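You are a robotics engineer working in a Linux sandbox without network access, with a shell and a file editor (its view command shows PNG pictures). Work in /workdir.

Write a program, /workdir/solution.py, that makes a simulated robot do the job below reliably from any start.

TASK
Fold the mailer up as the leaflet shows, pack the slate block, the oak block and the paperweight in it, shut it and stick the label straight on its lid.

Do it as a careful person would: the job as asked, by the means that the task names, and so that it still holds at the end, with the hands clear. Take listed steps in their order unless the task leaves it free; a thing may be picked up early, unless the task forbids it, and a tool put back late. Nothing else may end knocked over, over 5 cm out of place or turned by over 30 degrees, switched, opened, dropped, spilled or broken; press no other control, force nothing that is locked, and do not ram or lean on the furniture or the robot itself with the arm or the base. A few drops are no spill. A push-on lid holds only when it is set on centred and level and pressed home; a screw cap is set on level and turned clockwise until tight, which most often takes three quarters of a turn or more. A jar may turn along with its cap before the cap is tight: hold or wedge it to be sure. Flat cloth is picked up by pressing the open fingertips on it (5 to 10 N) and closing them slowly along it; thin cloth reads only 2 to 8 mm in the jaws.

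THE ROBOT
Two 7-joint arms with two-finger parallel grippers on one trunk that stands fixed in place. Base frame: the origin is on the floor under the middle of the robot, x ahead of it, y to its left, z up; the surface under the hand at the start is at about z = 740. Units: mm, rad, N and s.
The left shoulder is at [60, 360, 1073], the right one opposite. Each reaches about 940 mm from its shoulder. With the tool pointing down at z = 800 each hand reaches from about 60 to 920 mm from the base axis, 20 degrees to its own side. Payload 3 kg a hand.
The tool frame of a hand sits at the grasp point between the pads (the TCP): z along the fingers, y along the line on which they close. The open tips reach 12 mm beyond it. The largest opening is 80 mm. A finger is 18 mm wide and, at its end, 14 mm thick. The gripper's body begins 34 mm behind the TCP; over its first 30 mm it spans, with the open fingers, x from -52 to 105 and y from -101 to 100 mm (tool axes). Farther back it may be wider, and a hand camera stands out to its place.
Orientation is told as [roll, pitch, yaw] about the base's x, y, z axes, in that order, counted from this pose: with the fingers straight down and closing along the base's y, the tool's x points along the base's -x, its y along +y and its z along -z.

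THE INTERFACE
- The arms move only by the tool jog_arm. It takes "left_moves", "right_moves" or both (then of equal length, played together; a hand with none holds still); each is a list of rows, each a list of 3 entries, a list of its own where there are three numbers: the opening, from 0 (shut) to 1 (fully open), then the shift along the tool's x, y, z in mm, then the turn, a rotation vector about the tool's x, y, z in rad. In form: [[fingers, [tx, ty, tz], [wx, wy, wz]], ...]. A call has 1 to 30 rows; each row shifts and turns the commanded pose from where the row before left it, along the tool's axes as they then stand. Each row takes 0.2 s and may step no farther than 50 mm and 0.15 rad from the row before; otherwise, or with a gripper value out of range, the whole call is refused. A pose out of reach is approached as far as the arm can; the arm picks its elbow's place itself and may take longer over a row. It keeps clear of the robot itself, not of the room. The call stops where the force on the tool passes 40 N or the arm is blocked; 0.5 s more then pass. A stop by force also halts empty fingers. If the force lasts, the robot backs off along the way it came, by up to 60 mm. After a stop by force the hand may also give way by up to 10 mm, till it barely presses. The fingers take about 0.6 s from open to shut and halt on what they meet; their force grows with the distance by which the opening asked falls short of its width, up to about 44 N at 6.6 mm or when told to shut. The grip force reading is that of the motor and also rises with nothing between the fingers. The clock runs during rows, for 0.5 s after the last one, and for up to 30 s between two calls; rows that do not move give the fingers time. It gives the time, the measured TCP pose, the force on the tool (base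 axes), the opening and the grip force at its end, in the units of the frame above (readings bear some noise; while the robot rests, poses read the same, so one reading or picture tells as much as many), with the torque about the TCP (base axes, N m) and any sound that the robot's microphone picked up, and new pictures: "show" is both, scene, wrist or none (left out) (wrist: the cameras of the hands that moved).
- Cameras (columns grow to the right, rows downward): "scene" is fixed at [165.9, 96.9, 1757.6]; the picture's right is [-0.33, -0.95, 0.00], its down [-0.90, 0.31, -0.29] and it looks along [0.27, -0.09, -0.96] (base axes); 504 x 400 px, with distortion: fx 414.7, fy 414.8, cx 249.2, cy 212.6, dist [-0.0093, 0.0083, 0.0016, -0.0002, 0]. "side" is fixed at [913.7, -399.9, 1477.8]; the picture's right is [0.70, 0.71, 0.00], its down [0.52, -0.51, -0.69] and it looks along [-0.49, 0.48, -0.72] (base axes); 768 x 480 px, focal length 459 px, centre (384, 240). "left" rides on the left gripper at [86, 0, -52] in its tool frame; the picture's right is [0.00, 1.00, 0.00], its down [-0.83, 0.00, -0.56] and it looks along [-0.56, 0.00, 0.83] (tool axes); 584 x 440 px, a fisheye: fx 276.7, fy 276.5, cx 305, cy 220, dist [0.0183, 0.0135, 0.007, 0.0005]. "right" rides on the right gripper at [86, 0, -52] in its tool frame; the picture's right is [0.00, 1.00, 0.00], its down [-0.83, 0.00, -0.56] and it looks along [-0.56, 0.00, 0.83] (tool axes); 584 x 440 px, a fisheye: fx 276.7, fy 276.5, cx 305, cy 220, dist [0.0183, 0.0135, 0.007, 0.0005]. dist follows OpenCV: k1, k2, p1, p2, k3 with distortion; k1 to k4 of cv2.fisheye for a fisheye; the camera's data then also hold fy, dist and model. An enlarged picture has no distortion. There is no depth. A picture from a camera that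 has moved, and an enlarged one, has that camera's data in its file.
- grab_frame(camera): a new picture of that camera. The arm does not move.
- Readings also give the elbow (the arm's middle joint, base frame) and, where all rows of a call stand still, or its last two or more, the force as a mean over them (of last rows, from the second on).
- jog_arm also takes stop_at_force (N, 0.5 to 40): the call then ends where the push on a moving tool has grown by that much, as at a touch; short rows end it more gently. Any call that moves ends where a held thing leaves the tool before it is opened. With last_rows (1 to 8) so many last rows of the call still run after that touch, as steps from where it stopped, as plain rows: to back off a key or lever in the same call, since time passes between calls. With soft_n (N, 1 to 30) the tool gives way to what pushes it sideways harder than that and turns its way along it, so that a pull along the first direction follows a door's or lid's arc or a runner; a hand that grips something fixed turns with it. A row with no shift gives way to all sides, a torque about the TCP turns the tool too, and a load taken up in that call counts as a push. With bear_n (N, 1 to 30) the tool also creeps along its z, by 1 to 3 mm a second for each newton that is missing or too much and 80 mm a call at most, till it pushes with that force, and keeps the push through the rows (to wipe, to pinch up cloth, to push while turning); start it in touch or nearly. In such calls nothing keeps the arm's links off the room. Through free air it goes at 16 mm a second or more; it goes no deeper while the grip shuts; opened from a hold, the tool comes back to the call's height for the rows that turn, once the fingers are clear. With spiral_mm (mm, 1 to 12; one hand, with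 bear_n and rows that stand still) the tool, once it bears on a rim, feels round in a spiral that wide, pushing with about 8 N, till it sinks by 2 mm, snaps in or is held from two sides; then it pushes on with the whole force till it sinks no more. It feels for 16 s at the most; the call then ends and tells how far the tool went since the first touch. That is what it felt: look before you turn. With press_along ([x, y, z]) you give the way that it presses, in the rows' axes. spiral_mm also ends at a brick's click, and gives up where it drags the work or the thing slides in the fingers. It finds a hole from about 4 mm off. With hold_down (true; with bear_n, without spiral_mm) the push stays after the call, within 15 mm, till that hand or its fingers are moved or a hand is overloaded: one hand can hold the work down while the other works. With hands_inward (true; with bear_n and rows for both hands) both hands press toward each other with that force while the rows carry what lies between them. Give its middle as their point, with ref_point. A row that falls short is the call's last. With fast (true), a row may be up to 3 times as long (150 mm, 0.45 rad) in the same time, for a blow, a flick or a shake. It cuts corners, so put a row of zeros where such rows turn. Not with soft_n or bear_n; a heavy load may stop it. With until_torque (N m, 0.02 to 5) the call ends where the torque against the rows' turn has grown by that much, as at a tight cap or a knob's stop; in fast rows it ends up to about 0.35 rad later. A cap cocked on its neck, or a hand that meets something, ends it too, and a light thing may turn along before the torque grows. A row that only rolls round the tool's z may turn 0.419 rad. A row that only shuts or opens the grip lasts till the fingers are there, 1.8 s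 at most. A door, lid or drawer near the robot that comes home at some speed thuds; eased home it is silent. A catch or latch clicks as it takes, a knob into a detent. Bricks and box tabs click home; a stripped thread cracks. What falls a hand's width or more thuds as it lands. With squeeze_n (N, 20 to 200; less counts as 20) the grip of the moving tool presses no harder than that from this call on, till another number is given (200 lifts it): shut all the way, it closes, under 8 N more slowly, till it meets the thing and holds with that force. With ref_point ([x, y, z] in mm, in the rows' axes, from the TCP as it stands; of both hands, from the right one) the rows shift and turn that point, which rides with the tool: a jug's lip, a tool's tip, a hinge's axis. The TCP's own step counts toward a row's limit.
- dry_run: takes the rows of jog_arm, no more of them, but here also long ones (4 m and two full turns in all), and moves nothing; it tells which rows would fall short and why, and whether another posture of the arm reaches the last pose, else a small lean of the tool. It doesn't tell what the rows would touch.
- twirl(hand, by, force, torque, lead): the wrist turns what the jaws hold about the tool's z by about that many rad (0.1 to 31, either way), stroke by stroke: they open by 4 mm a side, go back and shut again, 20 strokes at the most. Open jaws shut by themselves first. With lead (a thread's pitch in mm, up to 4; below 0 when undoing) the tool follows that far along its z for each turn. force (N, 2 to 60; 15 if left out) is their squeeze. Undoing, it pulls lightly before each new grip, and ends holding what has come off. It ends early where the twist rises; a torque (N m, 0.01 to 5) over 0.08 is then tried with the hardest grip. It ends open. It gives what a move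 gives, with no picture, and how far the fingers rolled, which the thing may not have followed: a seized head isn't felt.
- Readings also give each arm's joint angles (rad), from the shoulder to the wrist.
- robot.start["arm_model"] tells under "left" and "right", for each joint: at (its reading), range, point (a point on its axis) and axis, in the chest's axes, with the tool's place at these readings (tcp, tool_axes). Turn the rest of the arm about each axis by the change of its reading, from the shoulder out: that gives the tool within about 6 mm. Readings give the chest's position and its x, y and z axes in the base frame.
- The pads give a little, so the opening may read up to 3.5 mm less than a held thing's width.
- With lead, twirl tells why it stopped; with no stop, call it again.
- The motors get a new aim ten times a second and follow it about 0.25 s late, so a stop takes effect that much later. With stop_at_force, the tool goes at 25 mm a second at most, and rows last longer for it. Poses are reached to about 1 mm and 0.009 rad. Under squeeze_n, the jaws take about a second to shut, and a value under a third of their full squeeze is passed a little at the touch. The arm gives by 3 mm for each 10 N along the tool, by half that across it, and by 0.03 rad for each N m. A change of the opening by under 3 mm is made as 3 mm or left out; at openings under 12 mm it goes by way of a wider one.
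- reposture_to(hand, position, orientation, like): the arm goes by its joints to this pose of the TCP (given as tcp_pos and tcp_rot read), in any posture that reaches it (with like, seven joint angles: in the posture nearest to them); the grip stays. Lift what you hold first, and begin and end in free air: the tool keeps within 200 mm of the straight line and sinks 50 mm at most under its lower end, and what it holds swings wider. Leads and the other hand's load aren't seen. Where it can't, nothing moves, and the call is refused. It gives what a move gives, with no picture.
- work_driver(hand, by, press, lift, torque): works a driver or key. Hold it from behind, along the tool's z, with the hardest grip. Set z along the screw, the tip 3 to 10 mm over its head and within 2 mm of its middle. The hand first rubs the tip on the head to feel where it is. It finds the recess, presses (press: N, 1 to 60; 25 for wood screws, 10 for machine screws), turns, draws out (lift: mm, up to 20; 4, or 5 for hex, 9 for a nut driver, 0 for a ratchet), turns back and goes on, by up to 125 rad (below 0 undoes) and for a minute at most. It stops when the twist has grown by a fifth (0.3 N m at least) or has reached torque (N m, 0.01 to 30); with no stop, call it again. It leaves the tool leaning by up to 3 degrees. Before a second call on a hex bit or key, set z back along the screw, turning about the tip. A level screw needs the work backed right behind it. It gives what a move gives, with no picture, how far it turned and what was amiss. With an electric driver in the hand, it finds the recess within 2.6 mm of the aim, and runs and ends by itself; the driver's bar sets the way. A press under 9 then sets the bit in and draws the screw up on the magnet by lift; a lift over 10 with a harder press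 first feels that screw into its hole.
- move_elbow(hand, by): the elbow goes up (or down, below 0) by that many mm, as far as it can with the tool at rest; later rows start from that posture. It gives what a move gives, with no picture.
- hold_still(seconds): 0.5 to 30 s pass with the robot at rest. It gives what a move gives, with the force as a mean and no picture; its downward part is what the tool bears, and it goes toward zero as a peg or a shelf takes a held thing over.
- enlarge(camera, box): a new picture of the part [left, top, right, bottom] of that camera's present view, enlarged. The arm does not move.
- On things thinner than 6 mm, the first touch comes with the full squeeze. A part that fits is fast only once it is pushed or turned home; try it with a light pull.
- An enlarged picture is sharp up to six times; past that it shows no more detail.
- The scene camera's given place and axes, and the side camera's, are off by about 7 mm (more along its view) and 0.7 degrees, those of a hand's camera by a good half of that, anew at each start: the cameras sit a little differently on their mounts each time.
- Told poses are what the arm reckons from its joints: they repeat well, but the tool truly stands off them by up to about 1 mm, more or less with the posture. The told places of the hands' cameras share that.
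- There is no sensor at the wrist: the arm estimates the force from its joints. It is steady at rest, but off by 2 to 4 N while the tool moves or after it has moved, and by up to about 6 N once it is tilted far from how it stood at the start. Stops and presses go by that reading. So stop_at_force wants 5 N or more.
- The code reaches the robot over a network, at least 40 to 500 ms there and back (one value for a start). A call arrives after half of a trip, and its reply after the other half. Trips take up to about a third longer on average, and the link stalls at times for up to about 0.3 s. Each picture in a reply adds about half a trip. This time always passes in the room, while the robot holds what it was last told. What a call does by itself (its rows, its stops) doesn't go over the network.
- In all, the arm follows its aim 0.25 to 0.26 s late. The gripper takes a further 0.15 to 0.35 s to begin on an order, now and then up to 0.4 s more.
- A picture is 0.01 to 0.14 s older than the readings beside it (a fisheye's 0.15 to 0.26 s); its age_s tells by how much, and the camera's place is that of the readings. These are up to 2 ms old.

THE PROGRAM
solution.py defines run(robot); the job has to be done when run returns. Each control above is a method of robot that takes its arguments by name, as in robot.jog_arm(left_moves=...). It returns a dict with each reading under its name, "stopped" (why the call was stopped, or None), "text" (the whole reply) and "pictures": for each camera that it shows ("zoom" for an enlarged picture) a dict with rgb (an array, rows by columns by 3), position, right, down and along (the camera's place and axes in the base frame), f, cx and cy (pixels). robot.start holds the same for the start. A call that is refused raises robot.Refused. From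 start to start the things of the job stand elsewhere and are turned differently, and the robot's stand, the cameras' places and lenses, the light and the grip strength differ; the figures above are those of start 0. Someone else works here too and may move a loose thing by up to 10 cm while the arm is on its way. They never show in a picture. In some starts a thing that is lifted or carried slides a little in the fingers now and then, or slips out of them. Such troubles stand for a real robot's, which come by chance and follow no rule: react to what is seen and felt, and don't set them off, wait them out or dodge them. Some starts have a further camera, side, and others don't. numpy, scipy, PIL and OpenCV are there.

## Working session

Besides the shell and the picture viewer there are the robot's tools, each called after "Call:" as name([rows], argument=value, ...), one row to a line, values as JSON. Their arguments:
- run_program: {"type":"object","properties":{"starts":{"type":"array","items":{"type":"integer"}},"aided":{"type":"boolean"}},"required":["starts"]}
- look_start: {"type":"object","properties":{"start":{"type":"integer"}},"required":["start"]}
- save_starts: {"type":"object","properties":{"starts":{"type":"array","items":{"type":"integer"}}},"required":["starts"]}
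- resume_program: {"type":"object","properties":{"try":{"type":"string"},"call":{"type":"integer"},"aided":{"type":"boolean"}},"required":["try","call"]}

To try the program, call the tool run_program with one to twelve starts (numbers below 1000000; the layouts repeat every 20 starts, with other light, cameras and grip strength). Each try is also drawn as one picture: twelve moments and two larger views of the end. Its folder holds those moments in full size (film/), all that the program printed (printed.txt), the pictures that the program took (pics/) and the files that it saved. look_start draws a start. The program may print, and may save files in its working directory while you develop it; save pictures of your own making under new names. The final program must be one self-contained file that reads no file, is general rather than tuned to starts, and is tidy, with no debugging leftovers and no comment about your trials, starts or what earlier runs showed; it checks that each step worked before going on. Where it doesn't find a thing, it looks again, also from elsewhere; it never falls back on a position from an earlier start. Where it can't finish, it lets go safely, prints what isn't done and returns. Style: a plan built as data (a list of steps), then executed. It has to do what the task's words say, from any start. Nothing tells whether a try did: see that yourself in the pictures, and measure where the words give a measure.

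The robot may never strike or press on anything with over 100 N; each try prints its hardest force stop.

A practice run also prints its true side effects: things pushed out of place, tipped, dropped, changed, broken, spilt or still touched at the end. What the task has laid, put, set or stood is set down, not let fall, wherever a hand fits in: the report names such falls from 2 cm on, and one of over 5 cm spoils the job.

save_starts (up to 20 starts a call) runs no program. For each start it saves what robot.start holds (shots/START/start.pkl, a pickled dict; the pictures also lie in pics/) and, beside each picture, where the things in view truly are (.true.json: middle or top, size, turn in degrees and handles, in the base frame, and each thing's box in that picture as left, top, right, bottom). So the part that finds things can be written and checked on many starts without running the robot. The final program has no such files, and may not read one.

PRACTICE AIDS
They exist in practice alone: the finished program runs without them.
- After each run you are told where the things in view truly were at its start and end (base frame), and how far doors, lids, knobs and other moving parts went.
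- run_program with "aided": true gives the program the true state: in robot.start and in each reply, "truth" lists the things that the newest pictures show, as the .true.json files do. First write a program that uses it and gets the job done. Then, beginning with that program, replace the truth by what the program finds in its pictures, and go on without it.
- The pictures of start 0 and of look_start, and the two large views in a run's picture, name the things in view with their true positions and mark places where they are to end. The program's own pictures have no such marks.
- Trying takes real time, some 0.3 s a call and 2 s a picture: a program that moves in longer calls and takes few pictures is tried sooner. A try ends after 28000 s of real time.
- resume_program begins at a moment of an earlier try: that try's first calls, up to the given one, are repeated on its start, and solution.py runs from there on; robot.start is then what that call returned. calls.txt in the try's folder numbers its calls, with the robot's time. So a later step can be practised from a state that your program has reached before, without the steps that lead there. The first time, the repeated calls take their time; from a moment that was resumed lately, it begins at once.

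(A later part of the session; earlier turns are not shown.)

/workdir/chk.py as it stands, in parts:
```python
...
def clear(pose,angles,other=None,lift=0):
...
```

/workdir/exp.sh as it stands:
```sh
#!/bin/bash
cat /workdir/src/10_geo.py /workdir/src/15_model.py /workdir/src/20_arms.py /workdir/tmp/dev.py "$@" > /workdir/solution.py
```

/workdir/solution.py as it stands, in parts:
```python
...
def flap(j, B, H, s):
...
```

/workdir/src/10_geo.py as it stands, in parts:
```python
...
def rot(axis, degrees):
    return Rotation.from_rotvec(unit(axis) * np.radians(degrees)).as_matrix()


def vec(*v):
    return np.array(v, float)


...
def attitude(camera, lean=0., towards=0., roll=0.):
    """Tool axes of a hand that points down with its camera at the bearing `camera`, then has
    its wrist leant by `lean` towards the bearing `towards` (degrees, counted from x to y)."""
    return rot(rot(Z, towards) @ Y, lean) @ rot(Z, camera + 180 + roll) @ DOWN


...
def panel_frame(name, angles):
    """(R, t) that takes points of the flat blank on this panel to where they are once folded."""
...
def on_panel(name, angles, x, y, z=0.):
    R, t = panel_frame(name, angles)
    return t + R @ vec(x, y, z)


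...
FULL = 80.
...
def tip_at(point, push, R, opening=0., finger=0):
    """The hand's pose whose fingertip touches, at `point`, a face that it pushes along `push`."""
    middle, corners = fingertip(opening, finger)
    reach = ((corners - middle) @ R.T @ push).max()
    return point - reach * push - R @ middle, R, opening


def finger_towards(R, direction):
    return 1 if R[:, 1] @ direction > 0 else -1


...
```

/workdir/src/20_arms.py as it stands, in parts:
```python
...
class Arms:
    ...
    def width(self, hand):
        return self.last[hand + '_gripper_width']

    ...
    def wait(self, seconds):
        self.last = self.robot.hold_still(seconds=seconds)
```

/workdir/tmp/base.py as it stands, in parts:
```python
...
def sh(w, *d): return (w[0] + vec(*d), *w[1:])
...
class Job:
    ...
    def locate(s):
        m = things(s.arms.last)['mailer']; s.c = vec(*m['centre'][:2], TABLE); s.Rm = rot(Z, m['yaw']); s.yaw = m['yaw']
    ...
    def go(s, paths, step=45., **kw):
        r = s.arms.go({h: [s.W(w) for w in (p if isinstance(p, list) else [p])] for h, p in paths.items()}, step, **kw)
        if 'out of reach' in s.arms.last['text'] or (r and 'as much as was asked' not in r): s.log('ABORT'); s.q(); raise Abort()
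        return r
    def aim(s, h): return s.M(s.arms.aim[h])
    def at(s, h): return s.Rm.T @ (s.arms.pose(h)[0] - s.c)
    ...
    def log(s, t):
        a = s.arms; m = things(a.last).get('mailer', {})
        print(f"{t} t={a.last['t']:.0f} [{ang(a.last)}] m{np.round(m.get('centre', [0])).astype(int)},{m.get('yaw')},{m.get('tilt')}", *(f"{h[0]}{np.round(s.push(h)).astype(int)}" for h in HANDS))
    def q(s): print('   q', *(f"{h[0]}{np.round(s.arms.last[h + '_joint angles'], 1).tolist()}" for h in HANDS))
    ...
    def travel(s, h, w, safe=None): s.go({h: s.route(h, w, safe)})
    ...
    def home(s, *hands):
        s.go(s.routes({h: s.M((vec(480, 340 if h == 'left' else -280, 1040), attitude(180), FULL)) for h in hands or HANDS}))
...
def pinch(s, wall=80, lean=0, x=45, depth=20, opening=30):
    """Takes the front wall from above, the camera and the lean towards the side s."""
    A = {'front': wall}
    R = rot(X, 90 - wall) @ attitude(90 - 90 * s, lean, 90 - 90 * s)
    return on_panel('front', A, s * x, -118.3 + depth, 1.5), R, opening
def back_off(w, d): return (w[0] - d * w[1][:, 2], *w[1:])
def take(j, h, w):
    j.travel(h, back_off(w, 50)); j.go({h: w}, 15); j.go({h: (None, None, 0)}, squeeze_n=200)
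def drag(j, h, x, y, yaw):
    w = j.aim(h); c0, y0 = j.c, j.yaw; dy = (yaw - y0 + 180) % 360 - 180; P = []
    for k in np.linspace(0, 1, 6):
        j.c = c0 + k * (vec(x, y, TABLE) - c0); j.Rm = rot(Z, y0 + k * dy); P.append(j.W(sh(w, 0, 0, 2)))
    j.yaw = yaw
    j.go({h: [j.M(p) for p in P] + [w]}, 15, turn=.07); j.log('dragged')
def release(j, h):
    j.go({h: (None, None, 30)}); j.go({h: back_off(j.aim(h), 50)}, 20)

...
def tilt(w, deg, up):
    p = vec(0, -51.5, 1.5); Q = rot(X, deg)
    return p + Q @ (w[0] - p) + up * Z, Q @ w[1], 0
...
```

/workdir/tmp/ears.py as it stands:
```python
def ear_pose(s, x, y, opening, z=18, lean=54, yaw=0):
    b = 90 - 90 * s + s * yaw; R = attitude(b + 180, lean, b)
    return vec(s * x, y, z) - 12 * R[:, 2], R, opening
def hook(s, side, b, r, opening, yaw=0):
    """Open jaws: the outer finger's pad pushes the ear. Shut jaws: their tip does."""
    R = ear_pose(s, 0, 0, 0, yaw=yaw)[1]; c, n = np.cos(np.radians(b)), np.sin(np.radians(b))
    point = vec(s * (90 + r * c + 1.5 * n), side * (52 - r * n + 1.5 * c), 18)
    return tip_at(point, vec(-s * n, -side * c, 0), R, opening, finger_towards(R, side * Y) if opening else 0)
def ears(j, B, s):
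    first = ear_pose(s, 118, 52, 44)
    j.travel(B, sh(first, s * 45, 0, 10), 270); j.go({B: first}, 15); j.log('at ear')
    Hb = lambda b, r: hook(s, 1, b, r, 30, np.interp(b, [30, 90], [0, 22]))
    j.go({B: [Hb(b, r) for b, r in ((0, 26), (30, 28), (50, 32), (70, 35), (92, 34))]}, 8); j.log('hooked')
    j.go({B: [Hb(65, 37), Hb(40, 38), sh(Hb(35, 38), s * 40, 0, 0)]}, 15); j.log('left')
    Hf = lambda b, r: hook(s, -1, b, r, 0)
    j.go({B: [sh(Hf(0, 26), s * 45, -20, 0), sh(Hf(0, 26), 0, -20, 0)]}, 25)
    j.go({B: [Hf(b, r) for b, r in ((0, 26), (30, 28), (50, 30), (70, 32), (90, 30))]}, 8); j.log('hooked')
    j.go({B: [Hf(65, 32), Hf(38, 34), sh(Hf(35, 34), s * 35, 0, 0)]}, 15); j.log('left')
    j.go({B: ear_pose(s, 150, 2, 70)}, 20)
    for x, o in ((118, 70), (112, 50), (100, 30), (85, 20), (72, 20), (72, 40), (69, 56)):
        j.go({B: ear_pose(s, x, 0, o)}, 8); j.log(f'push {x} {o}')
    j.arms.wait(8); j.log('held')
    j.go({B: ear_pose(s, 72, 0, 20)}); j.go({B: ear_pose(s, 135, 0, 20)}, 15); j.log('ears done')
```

```bash
cd /workdir
tail -3 runs/048_start8/calls.txt; cat tmp/layouts.py | head -40
cat > tmp/flap.py <<'EOF'
def side_angles(s, a, rho):
    r1 = min(rho * .55, 90)
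    return {('outer', s): a, ('rim', s): r1, ('inner', s): rho - r1}
def support(R, points, push): return (np.array(points, float) @ R.T @ push).max() * push
def scoop(s, a, k=1, out=0, y=-20):
    """The outer finger's pad under the side flap's end."""
    R = attitude(-90, np.interp(a, [30, 80], [40, 22]), 90 - 90 * s); f = finger_towards(R, s * X)
    A = side_angles(s, a, 14 * k); push = panel_frame(('inner', s), A)[0][:, 2]
    e = on_panel(('inner', s), A, s * 232.5, y) + s * out * X
    return e - support(R, [(0, 0, 0), (0, 0, 18)], push) - R @ vec(0, f * 40, -6), R, FULL
def roll(s, a, rho, opening=52, y=-22, gap=0):
    """The inner finger's tip on the inner wall."""
    R = attitude(-90, np.interp(rho, [0, 90, 135], [20, 12, 0]), 90 - 90 * s); f = finger_towards(R, -s * X)
    A = side_angles(s, a, rho); push = panel_frame(('inner', s), A)[0][:, 2]
    if rho < 20:
        e = on_panel(('inner', s), A, s * 232.5, y); depth = 22
        return e - support(R, [(0, 0, 0), (0, -f * 5.5, depth)], push) - R @ vec(0, f * (opening / 2 + 19.5), 12 - depth) - gap * push, R, opening
    return tip_at(on_panel(('inner', s), A, s * (167.1 + np.interp(rho, [20, 90, 135], [43, 47, 56])), y) - gap * push, push, R, opening, f)
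def straddle(s, opening, z=41, y=-22):
    return vec(s * min(95.5 - opening / 2, 90), y, z), attitude(-90), opening
def raise_flap(j, B, H, s):
    w = j.aim(H)
    j.go({B: ear_pose(s, 175, 0, 20, 90)}, 30)
    j.go({H: tilt(w, 20, 40), B: sh(scoop(s, 10, 0, 40), 0, 0, 90)}, 25); j.log('lifted')
    j.go({B: [scoop(s, 10, 0, 40), scoop(s, 10, 0)]}, 15); j.log('under')
    j.go({H: w}, 10, turn=.07); j.log('down')
    j.go({B: [scoop(s, 12, .5)] + [scoop(s, a) for a in (18, 30, 45, 60, 80)]}, 12); j.log('raised')
    j.go({B: [scoop(s, 60, .6), scoop(s, 40, 0), scoop(s, 30, 0), scoop(s, 30, 0, 35), sh(scoop(s, 30, 0, 35), 0, 0, 50)]}, 20); j.log('left')
def roll_in(j, B, s):
    j.go({B: [sh(roll(s, 38, 0), s * 20, 0, 50), sh(roll(s, 38, 0), s * 20, 0, 0)]}, 25)
    j.go({B: [roll(s, a, r) for a, r in ((38, 0), (50, 6), (70, 12), (90, 15), (90, 30), (90, 50))]}, 10); j.log('roll 50')
    j.go({B: [roll(s, 90, r) for r in (70, 90, 110, 128)]}, 8); j.log('roll 128')
    j.go({B: [straddle(s, o) for o in (52, 52, 42, 42, 32, 32, 22, 22)]}, 5); j.log('straddle')
    j.go({B: [straddle(s, 0, 39)] * 4}, 5, squeeze_n=200); j.log(f'shut {j.arms.width(B)}')
    j.go({B: straddle(s, 0, 29)}, 2); j.log(f'down {j.at(B)}')
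    j.go({B: (None, None, 24)}); j.log(f'open {j.at(B)}')
    j.go({B: sh(j.aim(B), 0, 0, -3)}, 1); j.log(f'palm {j.at(B)}')
    j.go({B: sh(j.aim(B), 0, 0, 80)}, 15); j.log('free')
def tuck_grip(al, x=-45, depth=20, opening=40):
    A = {'back': al}; R = rot(X, al - 90) @ attitude(180, 0, 180)
    return on_panel('tuck', A, x, 280 - depth, 1.5), R, opening
EOF
cat > tmp/e32.py <<'EOF'
def main(j):
    j.arms.aim['left'] = (*j.arms.aim['left'][:2], 0); j.safe = 300
    release(j, 'left'); j.home('left'); j.locate()
    H, B, s = 'right', 'left', -1
    w = pinch(1, 88, 25, 52, 17); j.safe = 130; take(j, H, w); j.log('pinched'); j.safe = 300
    drag(j, H, 460, -40, -90); j.locate()
    ears(j, B, s); raise_flap(j, B, H, s); roll_in(j, B, s); j.q()
EOF
./exp.sh tmp/base.py tmp/ears.py tmp/flap.py tmp/e32.py
```

```text
124 261.9 s jog_arm
125 262.8 s jog_arm
126 264.5 s jog_arm
LAY = [(357.0, 135.0, -65.0), (612.0, 166.0, 177.0), (471.0, 0.0, -68.0), (644.0, 215.0, -35.0), (358.0, 77.0, -74.0), (543.0, 164.0, -99.0), (562.0, 141.0, -55.0), (611.0, 207.0, -100.0), (555.0, 78.0, -90.0), (356.0, 194.0, -97.0), (387.0, 94.0, -128.0), (350.0, 243.0, -115.0), (484.0, 141.0, -129.0), (459.0, 174.0, 150.0), (364.0, 50.0, -78.0), (375.0, 118.0, -120.0), (525.0, 28.0, -2.0), (535.0, 118.0, -71.0), (523.0, 149.0, -88.0), (381.0, 53.0, -71.0)]
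EDGE = [250,350,350,350,250,350,350,450,350,200,250,200,350,300,250,250,300,300,400,250]
```

```bash
cd /workdir && cat > tmp/e32.py <<'EOF'
def main(j):
    j.arms.aim['left'] = (*j.arms.aim['left'][:2], 0); j.safe = 300
    release(j, 'left'); j.home('left'); j.locate()
    H, B, s = 'right', 'left', -1
    w = pinch(1, 88, 25, 52, 17, 50)
    j.go({H: sh(j.aim(H), 0, -50, 20)}); j.safe = 110
    j.travel(H, sh(back_off(w, 50), 0, -15, 0)); j.go({H: [sh(w, 0, -15, 0), w]}, 15); j.log('around'); j.go({H: (None, None, 0)}, squeeze_n=200)
    j.log('pinched'); j.safe = 300
    drag(j, H, 460, -40, -90); j.locate()
    ears(j, B, s); raise_flap(j, B, H, s); roll_in(j, B, s); j.q()
EOF
./exp.sh tmp/base.py tmp/ears.py tmp/flap.py tmp/e32.py
```

```text
(no output)
```

Call:
resume_program(try="048_start8", call=126, aided=true)

```text
start 8: the program ran to its end; ended at 360 s after 41 calls; force stops 0; side effects: gift mailer front is still touched; gift mailer left dust is still touched; picture: runs/049_start8/film.png
truly, at the start (base frame, mm): mailer middle [555.0, 78.0, 741.0], turned -90.0 degrees; slate block middle [777.0, -94.0, 748.0], turned -9.0 degrees; mailer inside top [559.0, 78.0, 743.0], turned -90.0 degrees; oak block middle [777.0, -162.0, 748.0], turned 4.0 degrees; paperweight middle [607.0, -241.0, 749.0], turned -11.0 degrees; label middle [692.0, 383.0, 815.0], turned -107.0 degrees; mailer left front ear middle [473.0, 191.0, 741.0], turned to -0.0 degrees (shut 90.0, open 0.0); mailer left outer wall middle [556.0, 205.0, 741.0], turned to -0.0 degrees (shut 90.0, open 0.0); mailer left wall top middle [556.0, 242.0, 741.0], turned to -0.0 degrees (shut 90.0, open 0.0); mailer left inner wall middle [557.0, 278.0,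 741.0], turned to -0.0 degrees (shut 90.0, open 0.0); mailer front wall middle [471.0, 78.0, 741.0], turned to 0.0 degrees (shut 90.0, open 0.0); mailer left back ear middle [640.0, 190.0, 741.0], turned to 0.0 degrees (shut 90.0, open 0.0); mailer back wall middle [640.0, 77.0, 741.0], turned to -0.0 degrees (shut 90.0, open 0.0); mailer right inner wall middle [554.0, -122.0, 741.0], turned to -0.0 degrees (shut 90.0, open 0.0); mailer right wall top middle [554.0, -86.0, 741.0], turned to -0.0 degrees (shut 90.0, open 0.0); mailer right outer wall middle [554.0, -49.0, 741.0], turned to -0.0 degrees (shut 90.0, open 0.0)
truly, at the end (base frame, mm): mailer middle [460.0, -40.0, 742.0], turned -90.0 degrees; slate block middle [777.0, -94.0, 748.0], turned -9.0 degrees; mailer inside top [464.0, -40.0, 744.0], turned -90.0 degrees; oak block middle [777.0, -162.0, 748.0], turned 4.0 degrees; paperweight middle [607.0, -241.0, 749.0], turned -11.0 degrees; label middle [692.0, 383.0, 815.0], turned -107.0 degrees; mailer left wall top middle [459.0, 50.0, 809.0], turned to 90.8 degrees (shut 90.0, open 0.0); mailer right front ear middle [430.0, -130.0, 774.0], turned to 89.4 degrees (shut 90.0, open 0.0); mailer front wall middle [407.0, -40.0, 775.0], turned to 88.8 degrees (shut 90.0, open 0.0); mailer left lid wing middle [491.0, 32.0, 860.0], turned to 113.4 degrees (shut 90.0, open 0.0); mailer right inner wall middle [459.0, -127.0, 777.0], turned to 95.7 degrees (shut 90.0, open 0.0); mailer right wall top middle [459.0, -130.0, 810.0], turned to 83.6 degrees (shut 90.0, open 0.0); mailer right outer wall middle [459.0, -134.0, 776.0], turned to 89.6 degrees (shut 90.0, open 0.0); mailer left front ear middle [430.0, 50.0, 774.0], turned to 89.7 degrees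 (shut 90.0, open 0.0); mailer left inner wall middle [460.0, 46.0, 776.0], turned to 88.5 degrees (shut 90.0, open 0.0); mailer left outer wall middle [460.0, 53.0, 776.0], turned to 89.6 degrees (shut 90.0, open 0.0)
truly, parts that move: mailer left front ear turns from 90 (shut) to 0 (open) degrees: -0 at the start, -0.9 to 161.1 on the way, 89.7 at the end; mailer left outer wall turns from 90 (shut) to 0 (open) degrees: -0 at the start, -2.3 to 90.5 on the way, 89.6 at the end; mailer left wall top turns from 90 (shut) to 0 (open) degrees: -0 at the start, -0.7 to 98.8 on the way, 90.8 at the end; mailer left inner wall turns from 90 (shut) to 0 (open) degrees: -0 at the start, -0.6 to 102.2 on the way, 88.5 at the end; mailer front wall turns from 90 (shut) to 0 (open) degrees: 0 at the start, 0 to 90.4 on the way, 88.8 at the end; mailer left back ear turns from 90 (shut) to 0 (open) degrees: 0 at the start, -1.1 to 160.8 on the way, 90.1 at the end; mailer back wall turns from 90 (shut) to 0 (open) degrees: -0 at the start, -0 to 91.1 on the way, 88.3 at the end; mailer right inner wall turns from 90 (shut) to 0 (open) degrees: -0 at the start, -0 to 110.1 on the way, 95.7 at the end
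1 l[3 2 3] r[ 0 -2 -4]
push 100 30 t=305 [F=89 lBe=83 lFe=83 rFe=89 rI=95 rO=90 rT=84] m[461 -41 742],-90.0,1 l[3 3 0] r[-1 -2 -4]
push 85 20 t=306 [F=89 lBe=108 lFe=111 lLw=34 rFe=89 rI=95 rO=90 rT=84] m[461 -42 742],-91.0,1 l[4 1 1] r[-3 -1 -5]
push 72 20 t=307 [B=90 F=89 lBe=129 lFe=133 rFe=89 rI=95 rO=90 rT=84] m[461 -42 743],-91.0,1 l[4 1 1] r[-4 -2 -1]
push 72 40 t=309 [B=90 F=89 lBe=144 lFe=147 rFe=89 rI=95 rO=90 rT=84] m[461 -40 742],-90.0,1 l[2 2 0] r[-1 -1 -6]
push 69 56 t=310 [B=88 F=88 lBe=161 lFe=161 rFe=89 rI=95 rO=90 rT=84] m[460 -41 742],-90.0,0 l[4 0 0] r[-2 -2 -1]
held t=319 [B=88 F=88 lBe=161 lFe=161 rFe=89 rI=95 rO=90 rT=84] m[460 -41 742],-90.0,0 l[3 0 1] r[-2 -1 -3]
ears done t=322 [F=88 lBe=96 lFe=96 rFe=89 rI=95 rO=90 rT=84] m[460 -40 742],-90.0,0 l[-1  2  1] r[-1 -3  0]
lifted t=327 [B=88 F=88 rFe=89 rI=95 rO=90 rT=84] m[455 -39 798],-90.0,20 l[0 3 2] r[-1 -4  1]
under t=330 [B=88 F=88 lFe=96 lO=-2 rFe=89 rI=95 rO=90 rT=84] m[455 -39 798],-90.0,20 l[ 2  3 -1] r[-2 -3  1]
down t=332 [F=88 lBe=96 lFe=96 lI=3 lO=6 lT=3 rFe=89 rI=95 rO=90 rT=84] m[459 -39 742],-90.0,0 l[1 2 1] r[ 0 -1 -3]
raised t=336 [F=89 L=-3 lFe=96 lI=3 lLw=73 lT=4 rFe=89 rI=95 rO=90 rT=84] m[460 -40 743],-90.0,1 l[2 1 3] r[-2 -1 -3]
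left t=339 [B=88 F=89 lLw=36 rFe=89 rI=95 rO=90 rT=84] m[459 -40 742],-90.0,1 l[1 1 3] r[-2 -4 -4]
roll 50 t=346 [F=89 lFe=96 lI=13 lLw=164 lO=90 lT=36 rFe=89 rI=95 rO=90 rT=84] m[460 -41 742],-90.0,1 l[5 3 2] r[-6 -3 -6]
roll 128 t=348 [F=88 lBe=96 lFe=96 lI=25 lO=90 lT=99 rFe=89 rI=95 rO=90 rT=84] m[459 -40 742],-90.0,0 l[ 1  1 -2] r[-2 -4 -2]
straddle t=351 [F=88 lBe=92 lFe=92 lI=62 lO=90 lT=98 rFe=89 rI=96 rO=90 rT=84] m[460 -40 742],-90.0,0 l[3 2 2] r[-3 -4 -4]
shut 9.0 t=353 [F=88 lBe=90 lFe=90 lI=102 lO=90 lT=78 rFe=89 rI=96 rO=90 rT=84] m[460 -41 741],-90.0,0 l[ 4  1 -6] r[-3 -3 -2]
down [-89.2 -21.3  40.3] t=355 [F=88 lBe=90 lFe=90 lI=101 lO=90 lT=79 rFe=89 rI=96 rO=90 rT=84] m[460 -41 741],-90.0,0 l[  9   5 -30] r[-4 -4 -1]
NOTE 356.5 heard: click
open [-89.6 -20.5  39.8] t=356 [F=88 lBe=90 lFe=90 lI=99 lO=90 lT=80 rFe=89 rI=96 rO=90 rT=84] m[460 -41 742],-90.0,0 l[3 2 2] r[-2 -3 -1]
palm [-86.8 -20.8  35.5] t=358 [F=88 lBe=90 lFe=90 lI=88 lO=90 lT=91 rFe=89 rI=96 rO=90 rT=84] m[460 -41 741],-90.0,0 l[  3   6 -21] r[-5 -2 -5]
free t=360 [F=89 lFe=90 lI=88 lLw=114 lO=90 lT=91 rFe=89 rI=96 rO=90 rT=84] m[460 -40 742],-90.0,1 l[1 2 4] r[-4 -2 -2]
   q l[1.1, 0.3, -0.4, 2.4, 0.3, 0.5, 0.5] r[-0.7, 0.8, 0.9, 2.5, -1.5, 0.1, -0.0]
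```

```bash
cd /workdir
cat >> chk.py <<'EOF'
def lerp(a,b,k):
    (p,R,w),A=a; (p2,R2,w2),A2=b
    r=Rotation.from_matrix(R.T@R2).as_rotvec()
    return (p+(p2-p)*k,R@Rotation.from_rotvec(r*k).as_matrix(),w+(w2-w)*k),{n:A.get(n,0)*(1-k)+A2.get(n,0)*k for n in {*A,*A2}}
def sweep(tag,path,base={},other=None,lim=10,n=3,skip=()):
    """path: list of (pose, angles); prints the least clearance of each pair and where along the path"""
    path=[(w,{**base,**A}) for w,A in path]; best={}
    for i in range(max(1,len(path)-1)):
        for k in np.linspace(0,1,n+1):
            w,A=lerp(path[i],path[min(i+1,len(path)-1)],k)
            for key,v in clear(w,A,other).items():
                if v<best.get(key,(1e9,))[0]: best[key]=(v,i+k)
    L=sorted((v,k,at) for k,(v,at) in best.items() if v<(lim+25 if k[1][:2]=='H.' else lim) and k not in skip)
    print(tag,':',' '.join(f'{k[0]}/{k[1]}:{v:.0f}@{at:.1f}' for v,k,at in L[:14]))
def sh(w,*d): return (w[0]+vec(*d),*w[1:])
def back_off(w, d): return (w[0] - d * w[1][:, 2], *w[1:])
EOF
cat > tmp/d7.py <<'EOF'
import sys; sys.path.insert(0,'/workdir')
from chk import *
exec(open('tmp/ears.py').read()); exec(open('tmp/flap.py').read())
s=1
for back in (88,75):
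    base={'front':88,'back':back}
    Hb=lambda b,r: hook(s,1,b,r,30,np.interp(b,[30,90],[0,22]))
    first=ear_pose(s,118,52,44)
    sweep('old',[(sh(first,45,0,250),{}),(sh(first,45,0,10),{}),(first,{})]+[(Hb(b,r),{('back ear',1):b}) for b,r in ((0,26),(30,28),(50,32),(70,35),(92,34))],base)
    Hb=lambda b,r: hook(s,1,b,r,np.interp(b,[0,30,50,70],[66,52,36,30]),np.interp(b,[30,90],[0,22]))
    first=ear_pose(s,118,27,72)
    sweep('new',[(sh(first,45,0,250),{}),(sh(first,45,0,10),{}),(first,{})]+[(Hb(b,r),{('back ear',1):b}) for b,r in ((0,26),(30,28),(50,32),(70,35),(92,34))],base)
    Hf = lambda b, r: hook(s, -1, b, r, 0)
    sweep('front',[(sh(Hf(0,26),45,-20,0),{}),(sh(Hf(0,26),0,-20,0),{})]+[(Hf(b,r),{('front ear',1):b}) for b,r in ((0,26),(30,28),(50,30),(70,32),(90,30))],{**base,('back ear',1):45})
    sweep('push',[(ear_pose(s,x,0,o),{('front ear',1):b,('back ear',1):b}) for x,o,b in ((150,70,45),(118,70,48),(112,50,60),(100,30,83),(85,20,110),(72,20,130),(72,40,145),(69,56,161))],base)
    base.update({('front ear',1):95,('back ear',1):95})
    sweep('scoop',[(scoop(s,a),side_angles(s,a,14)) for a in (12,30,45,60,80)],base)
    sweep('roll',[(roll(s,a,r),side_angles(s,a,r)) for a,r in ((38,0),(50,6),(70,12),(90,15),(90,30),(90,50),(90,70),(90,90),(90,110),(90,128))],base)
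EOF
python3 tmp/d7.py
```

```text
old : cam/wing+:-10@2.0 strut/wing+:-5@2.0 f+1/back ear+:-1@3.0 bb/inner+:4@6.7 bb/rim+:5@7.0 f+1/outer+:6@4.7 f-1/outer+:6@5.3 f+1/floor:9@7.0 bb/table:9@5.0 bb/outer+:9@7.0 body/back ear+:10@3.0 body/front ear+:10@3.0
new : f+1/back ear+:-1@3.0 bb/inner+:4@4.3 bb/rim+:5@7.0 f+1/outer+:6@7.0 f-1/outer+:6@4.3 f+1/floor:9@7.0 bb/table:9@5.0 bb/outer+:9@7.0 body/back ear+:10@3.0 body/front ear+:10@3.0
front : f+1/front ear+:-7@2.0 f-1/front ear+:1@6.0 body/back ear+:4@6.0 bb/inner+:4@2.0 f+1/outer+:6@5.7 f-1/outer+:6@5.7 bb/rim+:8@6.0 bb/table:9@0.0 body/front ear+:10@1.0
push : f+1/back ear+:-0@4.3 f-1/front ear+:0@4.7 f+1/back:1@7.0 f-1/front:1@7.0 body/wing+:4@7.0 body/back:4@7.0 body/front:4@7.0 body/back ear+:4@7.0 body/front ear+:4@7.0 bb/inner+:4@1.3 bb/outer+:4@4.0 bb/rim+:4@4.0 f+1/floor:6@6.3 f-1/floor:6@6.3
scoop : f-1/inner+:-1@0.3
roll : f+1/inner+:-1@1.3 f-1/outer+:2@8.0 f-1/rim+:4@8.0 f-1/front ear+:6@8.0
old : f+1/back ear+:-9@3.0 bb/inner+:4@6.7 bb/rim+:5@7.0 f+1/outer+:6@4.7 f-1/outer+:6@5.3 body/wing+:8@7.0 f+1/floor:9@7.0 bb/table:9@5.0 bb/outer+:9@7.0 body/front ear+:10@3.0
new : f+1/back ear+:-9@3.0 bb/inner+:4@4.3 bb/rim+:5@7.0 f+1/outer+:6@7.0 f-1/outer+:6@4.3 body/wing+:8@7.0 f+1/floor:9@7.0 bb/table:9@5.0 bb/outer+:9@7.0 body/front ear+:10@3.0
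front : f+1/front ear+:-7@2.0 body/back ear+:1@6.0 f-1/front ear+:1@6.0 bb/inner+:4@2.0 f+1/outer+:6@5.7 f-1/outer+:6@5.7 bb/rim+:8@6.0 bb/table:9@0.0 body/front ear+:10@1.0
push : f+1/back ear+:-2@2.3 f-1/front ear+:0@4.7 f-1/front:1@7.0 body/wing+:3@7.0 body/back ear+:4@7.0 body/back:4@7.0 body/front:4@7.0 body/front ear+:4@7.0 bb/inner+:4@1.3 bb/outer+:4@4.0 bb/rim+:4@4.0 f+1/floor:6@6.3 f-1/floor:6@6.3 f+1/outer+:6@0.7
scoop : f-1/inner+:-1@0.3
roll : f+1/inner+:-1@1.3 f-1/outer+:2@8.0 f-1/rim+:4@8.0 f-1/front ear+:6@8.0
```

```bash
cd /workdir && python3 - <<'EOF'
import re
t=open('tmp/ears.py').read()
t=t.replace("first = ear_pose(s, 118, 52, 44)","first = ear_pose(s, 118, 27, 72)").replace("hook(s, 1, b, r, 30, np.interp(b, [30, 90], [0, 22]))","hook(s, 1, b, r, np.interp(b, [0, 30, 50, 70], [66, 52, 36, 30]), np.interp(b, [30, 90], [0, 22]))")
t=t.replace("j.go({B: [Hb(65, 37), Hb(40, 38), sh(Hb(35, 38), s * 40, 0, 0)]}, 15)","j.go({B: [Hb(65, 37), Hb(40, 38), sh(Hb(35, 38), s * 40, 0, 0)]}, 15)")
open('tmp/ears.py','w').write(t)
EOF
cat > tmp/lid.py <<'EOF'
def chain(lam=0, k=0, **more): return {'back': 89, 'lid': lam, 'tuck': k, **more}
def side_hold(s, opening=40): return vec(s * 90, -22, 50), attitude(-90), opening
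def outward(s, lean, forward=0): return rot(X, forward) @ attitude(90 - 90 * s, lean, 90 - 90 * s)
def tuck_pinch(s, lam, k, opening=0):
    return on_panel('tuck', chain(lam, k), s * 45, 262, 1.5), outward(s, 0, lam + k - 1), opening
def tuck_roll(s, k, lam=6):
    R = outward(s, 20); A = chain(lam, k); push = panel_frame('tuck', A)[0][:, 2]
    return tip_at(on_panel('tuck', A, s * 38, 218 + 47), push, R, np.interp(k, [90, 130], [66, 50]), finger_towards(R, -Y))
def lid_pinch(s, lam=0, opening=0, lean=20):
    return on_panel('lid', chain(lam), s * 45, 218 - 22, 2.5 + max(0, opening / 2 - 7)), outward(s, lean, lam - 1), opening
def wing_push(s, w, r=45):
    R = attitude(-90, 32, 90 - 90 * s); A = {**chain(), ('wing', s): w}
    return tip_at(on_panel(('wing', s), A, s * (82 + r), 171), panel_frame(('wing', s), A)[0][:, 2], R, FULL, finger_towards(R, -s * X))
def lid_press(s, lam, forward, opening, lean=0, x=45, u=35):
    R = outward(s, lean, forward); A = chain(lam); f = finger_towards(R, Y); push = panel_frame('lid', A)[0][:, 2]
    corners = np.array([(a, f * (opening / 2 + b), 12) for a in (-8.7, 8.7) for b in (0, 14)]) @ R.T
    return on_panel('lid', A, s * x, 218 - u) - R @ vec(0, f * opening / 2, 12) - ((corners - R @ vec(0, f * opening / 2, 12)) @ push).max() * push, R, opening
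EOF
cat > tmp/d8.py <<'EOF'
import sys; sys.path.insert(0,'/workdir')
from chk import *
exec(open('tmp/lid.py').read())
base={'front':89}
for s in (1,-1): base.update({('front ear',s):90,('back ear',s):90,('outer',s):90,('rim',s):90,('inner',s):90})
s=1
H=side_hold(-1,9)
sweep('hold',[(sh(side_hold(-1),0,0,200),chain()),(side_hold(-1),chain())],base)
sweep('T1',[(tuck_pinch(s,l,k,3),chain(l,k)) for l,k in ((0,0),(-6,25),(-12,50),(-15,80))],base,H,lim=15)
sweep('T2',[(tuck_roll(s,k),chain(6,k)) for k in (35,60,90,110,130)]+[(lid_pinch(s,0,o),chain(0,k)) for o,k in ((40,135),(20,160),(5,175))],base,H,lim=15)
P=lid_pinch(s,0,5)
sweep('T3',[(sh(wing_push(-1,-15),-30,0,150),chain(0,175))]+[(wing_push(-1,w),{**chain(0,175),('wing',-1):max(w,0)}) for w in (-15,0,30,60,90,120,140,162)],base,P,lim=15)
base[('wing',-1)]=96
sweep('T3out',[(wing_push(-1,w),{**chain(0,175),('wing',-1):max(w,96)}) for w in (162,120,90,75)]+[(sh(wing_push(-1,75),-30,0,150),chain(0,175))],base,P,lim=15)
sweep('T4',[(back_off(lid_pinch(-1,0,14),80),chain(0,175)),(lid_pinch(-1,0,14),chain(0,175))],base,P,lim=15)
base[('wing',1)]=96
sweep('T6',[(lid_pinch(s,l,5),chain(l,175)) for l in (0,20,40,62)],base,lim=15)
sweep('T6b',[(lid_press(s,62,f,o,l),chain(62,k)) for f,o,l,k in ((61,5,20,175),(45,22,15,140),(30,36,10,115),(15,52,5,107),(0,70,0,107))],base,lim=15)
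sweep('T6c',[(lid_press(s,l,0,70),chain(l,k)) for l,k in ((62,107),(75,95),(91,90))],base,lim=15)
EOF
python3 tmp/d8.py
```

```text
hold : 
T1 : f-1/tuck:-0@1.7 f+1/tuck:-0@2.3 body/H.body:11@3.0 body/tuck:15@2.3 bb/H.body:28@3.0 f+1/H.body:28@3.0 bb/H.wrist:37@1.3
T2 : f+1/tuck:-1@5.0 f-1/lid:-0@7.0 f-1/tuck:0@7.0 f+1/lid:2@7.0 body/tuck:2@5.0 body/lid:3@7.0 body/wing+:11@5.0 cam/wing+:15@5.0 f+1/H.body:15@4.0
T3 : f-1/wing-:-1@2.0 body/wing-:1@8.0 body/lid:2@8.0 body/tuck:2@8.0 f-1/tuck:9@8.0 bb/wing-:11@8.0 bb/lid:12@8.0 f-1/lid:13@8.0 body/H.bb:36@8.0
T3out : f-1/wing-:-1@0.3 body/wing-:1@0.0 body/lid:2@0.0 body/tuck:2@0.0 f-1/tuck:9@0.0 bb/wing-:11@0.0 bb/lid:12@0.0 f-1/lid:13@0.0 body/H.bb:36@0.0
T4 : body/tuck:3@1.0 f-1/tuck:3@1.0 body/lid:3@1.0 f+1/lid:4@1.0 f+1/tuck:5@0.7 f-1/lid:6@1.0 body/wing-:10@1.0 bb/H.bb:21@1.0 bb/H.body:40@1.0
T6 : f+1/tuck:-1@2.3 f-1/lid:-0@2.7 f-1/tuck:-0@2.7 f+1/lid:2@2.3 body/tuck:2@2.7 body/lid:2@2.7 body/front:8@3.0 body/wing+:9@2.7
T6b : f+1/tuck:-4@1.0 f-1/lid:-0@0.0 f-1/tuck:0@0.0 body/lid:2@0.0 body/tuck:2@0.0 f+1/lid:2@0.0 body/wing+:6@0.0 body/front:7@0.0 f+1/front:7@2.3 body/inner+:12@0.0 body/rim+:12@0.0 f+1/wing+:13@0.0 f-1/wing+:13@0.0 body/front ear+:14@0.0
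T6c : f-1/lid:-0@1.7
```

```bash
cd /workdir && python3 - <<'EOF'
t=open('tmp/lid.py').read()
t=t.replace("218 - 22, 2.5","218 - 17, 2.5").replace("R = attitude(-90, 32, 90 - 90 * s); A = {**chain()","R = rot(X, np.interp(w, [90, 150], [0, 10])) @ attitude(-90, 32, 90 - 90 * s); A = {**chain()")
t+='''
def fold_tuck(j, P, s):
    w = tuck_pinch(s, 2, 0, 40); j.travel(P, back_off(w, 40)); j.go({P: w}, 15); j.go({P: (None, None, 0)}, squeeze_n=200); j.log('tuck pinched')
    j.go({P: [tuck_pinch(s, l, k) for l, k in ((-3, 12), (-6, 25), (-9, 38), (-12, 50), (-14, 65), (-15, 80))]}, 12, turn=.1); j.log('creased'); j.q()
    j.go({P: tuck_pinch(s, -8, 60)}, 12); j.go({P: (None, None, 40)}); j.go({P: back_off(j.aim(P), 50)}, 20); j.log('let go')
    j.go({P: [sh(j.aim(P), 0, 0, 50), sh(tuck_roll(s, 30), 0, 0, 40), tuck_roll(s, 30)]}, 25); j.log('over')
    for k in (60, 90, 110, 130):
        j.go({P: [tuck_roll(s, k - 12), tuck_roll(s, k)]}, 8); j.log(f'tuck {k}')
    j.go({P: [lid_pinch(s, 0, o) for o in (40, 40, 30, 30, 20, 20, 0, 0)]}, 6); j.log(f'flat {j.arms.width(P)}')
def fold_wing(j, B, s):
    j.travel(B, sh(wing_push(s, -15), s * 30, 0, 60), 200); j.go({B: wing_push(s, -15)}, 20)
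    for w in (30, 60, 90, 120, 140, 162):
        j.go({B: [wing_push(s, w - 15), wing_push(s, w)]}, 8); j.log(f'wing {w}')
    j.arms.wait(8); j.log('held')
    j.go({B: [wing_push(s, w) for w in (140, 120, 100, 75)] + [sh(wing_push(s, 75), s * 30, 0, 100)]}, 15); j.log('wing done')
def shut(j, P, s):
    for l in (20, 30, 40, 50, 62):
        j.go({P: lid_pinch(s, l)}, 8, turn=.07); j.log(f'lid {l}')
    for f, o, l in ((45, 22, 15), (30, 36, 10), (15, 52, 5), (0, 70, 0)):
        j.go({P: lid_press(s, 62, f, o, l)}, 8, turn=.07); j.log(f'stand {f}')
    for l in (70, 78, 85, 90, 93):
        j.go({P: lid_press(s, l, 0, 70)}, 4); j.log(f'press {l}')
    j.arms.wait(8); j.log('held'); j.go({P: sh(j.aim(P), 0, 0, 12)}, 2); j.log('up'); j.go({P: sh(j.aim(P), 0, 0, 80)}, 10); j.arms.wait(3); j.log('clear')
'''
open('tmp/lid.py','w').write(t)
EOF
cat > tmp/e32.py <<'EOF'
def main(j):
    j.arms.aim['left'] = (*j.arms.aim['left'][:2], 0); j.safe = 300
    release(j, 'left'); j.home('left'); j.locate()
    H, B, s = 'right', 'left', -1
    w = pinch(1, 88, 25, 52, 17, 50)
    j.go({H: sh(j.aim(H), 0, -50, 20)}); j.safe = 110
    j.travel(H, sh(back_off(w, 50), 0, -15, 0)); j.go({H: [sh(w, 0, -15, 0), w]}, 15); j.go({H: (None, None, 0)}, squeeze_n=200)
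    j.safe = 300
    drag(j, H, 480, 20, -90); j.locate()
    log = j.log; j.log = lambda t: None
    ears(j, B, s); log('ears'); raise_flap(j, B, H, s); log('flap'); roll_in(j, B, s); log('rolled'); j.log = log
    j.go({H: (None, None, 50)}); j.go({H: [sh(j.aim(H), 0, -15, 0), sh(back_off(j.aim(H), 60), 0, -15, 0)]}, 20); j.locate()
    j.go({B: side_hold(-1)}, 15); j.go({B: (None, None, 0)}); j.log('side held')
    fold_tuck(j, H, 1)
EOF
./exp.sh tmp/base.py tmp/ears.py tmp/flap.py tmp/lid.py tmp/e32.py
```

```text
(no output)
```

Call:
resume_program(try="048_start8", call=126, aided=true)

```text
start 8: the program ran to its end; ended at 371 s after 49 calls; force stops 0; side effects: gift mailer flap is still touched; gift mailer left side is still touched; gift mailer left inner is still touched; picture: runs/050_start8/film.png
truly, at the start (base frame, mm): mailer middle [555.0, 78.0, 741.0], turned -90.0 degrees; slate block middle [777.0, -94.0, 748.0], turned -9.0 degrees; mailer inside top [559.0, 78.0, 743.0], turned -90.0 degrees; oak block middle [777.0, -162.0, 748.0], turned 4.0 degrees; paperweight middle [607.0, -241.0, 749.0], turned -11.0 degrees; label middle [692.0, 383.0, 815.0], turned -107.0 degrees; mailer left front ear middle [473.0, 191.0, 741.0], turned to -0.0 degrees (shut 90.0, open 0.0); mailer left outer wall middle [556.0, 205.0, 741.0], turned to -0.0 degrees (shut 90.0, open 0.0); mailer left wall top middle [556.0, 242.0, 741.0], turned to -0.0 degrees (shut 90.0, open 0.0); mailer left inner wall middle [557.0, 278.0, 741.0], turned to -0.0 degrees (shut 90.0, open 0.0); mailer front wall middle [471.0, 78.0, 741.0], turned to 0.0 degrees (shut 90.0, open 0.0); mailer left back ear middle [640.0, 190.0, 741.0],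 turned to 0.0 degrees (shut 90.0, open 0.0); mailer back wall middle [640.0, 77.0, 741.0], turned to -0.0 degrees (shut 90.0, open 0.0); mailer right inner wall middle [554.0, -122.0, 741.0], turned to -0.0 degrees (shut 90.0, open 0.0); mailer right wall top middle [554.0, -86.0, 741.0], turned to -0.0 degrees (shut 90.0, open 0.0); mailer right outer wall middle [554.0, -49.0, 741.0], turned to -0.0 degrees (shut 90.0, open 0.0)
truly, at the end (base frame, mm): mailer middle [481.0, 19.0, 742.0], turned -89.0 degrees; slate block middle [777.0, -94.0, 748.0], turned -9.0 degrees; mailer inside top [485.0, 19.0, 743.0], turned -89.0 degrees; oak block middle [777.0, -162.0, 748.0], turned 4.0 degrees; paperweight middle [607.0, -241.0, 749.0], turned -11.0 degrees; label middle [692.0, 383.0, 815.0], turned -107.0 degrees; mailer left front ear middle [451.0, 108.0, 774.0], turned to 89.4 degrees (shut 90.0, open 0.0); mailer left inner wall middle [480.0, 106.0, 776.0], turned to 88.7 degrees (shut 90.0, open 0.0); mailer left outer wall middle [480.0, 112.0, 775.0], turned to 89.6 degrees (shut 90.0, open 0.0); mailer left wall top middle [480.0, 109.0, 809.0], turned to 91.8 degrees (shut 90.0, open 0.0); mailer tuck flap middle [534.0, 19.0, 926.0], turned to 59.1 degrees (shut 90.0, open 0.0); mailer left back ear middle [511.0, 109.0, 775.0], turned to 89.4 degrees (shut 90.0, open 0.0); mailer lid middle [546.0, 19.0, 857.0], turned to -7.5 degrees (shut 90.0, open 0.0); mailer front wall middle [429.0, 18.0, 775.0], turned to 89.2 degrees (shut 90.0, open 0.0); mailer right lid wing middle [547.0, -87.0, 857.0], turned to -0.0 degrees (shut 90.0, open 0.0); mailer left lid wing middle [545.0, 126.0, 857.0], turned to 0.0 degrees (shut 90.0, open 0.0)
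truly, parts that move: mailer left front ear turns from 90 (shut) to 0 (open) degrees: -0 at the start, -0.9 to 161.6 on the way, 89.4 at the end; mailer left outer wall turns from 90 (shut) to 0 (open) degrees: -0 at the start, -0.8 to 90.5 on the way, 89.6 at the end; mailer left wall top turns from 90 (shut) to 0 (open) degrees: -0 at the start, -0.1 to 98.8 on the way, 91.8 at the end; mailer left inner wall turns from 90 (shut) to 0 (open) degrees: -0 at the start, -0.1 to 108.7 on the way, 88.7 at the end; mailer front wall turns from 90 (shut) to 0 (open) degrees: 0 at the start, 0 to 89.5 on the way, 89.2 at the end; mailer left back ear turns from 90 (shut) to 0 (open) degrees: 0 at the start, -1.1 to 160.6 on the way, 89.4 at the end; mailer back wall turns from 90 (shut) to 0 (open) degrees: -0 at the start, -0 to 91 on the way, 89.3 at the end; mailer right inner wall turns from 90 (shut) to 0 (open) degrees: -0 at the start, -0 to 94.4 on the way, 94.4 at the end
dragged t=280 [B=91 F=88 rFe=90 rI=94 rO=90 rT=85] m[480  20 742],-90.0,0 l[2 3 3] r[-1 -2  1]
ears t=321 [F=88 lBe=96 lFe=96 rFe=89 rI=94 rO=90 rT=85] m[480  20 742],-90.0,0 l[-1  1 -1] r[-3 -2  1]
flap t=337 [B=88 F=88 rFe=89 rI=94 rO=90 rT=85] m[481  19 742],-90.0,0 l[-2  1  2] r[-1 -2  0]
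NOTE 352.1 heard: click
rolled t=357 [F=89 lFe=89 lI=88 lO=90 lT=91 rFe=89 rI=94 rO=90 rT=85] m[480  20 742],-90.0,1 l[2 1 2] r[-1 -3  1]
side held t=363 [F=89 lBe=90 lFe=90 lI=89 lO=90 lT=92 rFe=89 rI=94 rO=90 rT=85] m[480  19 742],-90.0,0 l[1 1 3] r[-1 -2  0]
tuck pinched t=368 [F=89 lBe=90 lFe=90 lI=89 lO=90 lT=92] m[480  18 742],-90.0,0 l[2 1 3] r[-1 -2  0]
NOTE 371.2 right hand out of reach, approached as far as the arm can: row 12 (row 12: the arm would meet the other arm; short by 3.0 mm and 0.087 rad)
ABORT t=371 [F=89 K=59 L=-8 lBe=89 lFe=89 lI=89 lO=90 lT=92] m[481  19 742],-89.0,0 l[ 0 -2  4] r[-1  1 -8]
   q l[1.0, 0.4, -0.4, 2.5, 0.4, 0.3, 0.2] r[-0.1, 0.2, 0.7, 2.3, -1.8, 0.6, 0.6]
```

```bash
cd /workdir && tail -7 runs/050_start8/calls.txt; python3 - <<'EOF'
t=open('tmp/lid.py').read()
t=t.replace("s * 45, 262, 1.5), outward(s, 0, lam + k - 1)","s * 56, 260, 1.5), outward(s, 12, lam + k - 1)")
open('tmp/lid.py','w').write(t)
EOF
cat > tmp/e33.py <<'EOF'
def main(j):
    j.arms.aim['left'] = (*j.arms.aim['left'][:2], 0); j.safe = 300
    fold_tuck(j, 'right', 1)
    release(j, 'left'); fold_wing(j, 'left', -1)
    w = lid_pinch(-1, 0, 14); j.travel('left', back_off(w, 60), 240); j.go({'left': w}, 12); j.go({'left': [lid_pinch(-1)] * 4}, squeeze_n=200); j.log('both')
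    j.go({'right': lid_pinch(1, 0, 14)}); j.go({'right': back_off(j.aim('right'), 60)}, 15); j.log('handed')
    fold_wing(j, 'right', 1); j.go({'right': sh(j.aim('right'), 80, 0, 50)})
    shut(j, 'left', -1)
EOF
./exp.sh tmp/base.py tmp/ears.py tmp/flap.py tmp/lid.py tmp/e33.py
```

```text
169 359.8 s jog_arm
170 361.3 s jog_arm
171 362.6 s jog_arm
172 365.5 s jog_arm
173 366.8 s jog_arm
174 368.1 s jog_arm
175 371.2 s jog_arm
```

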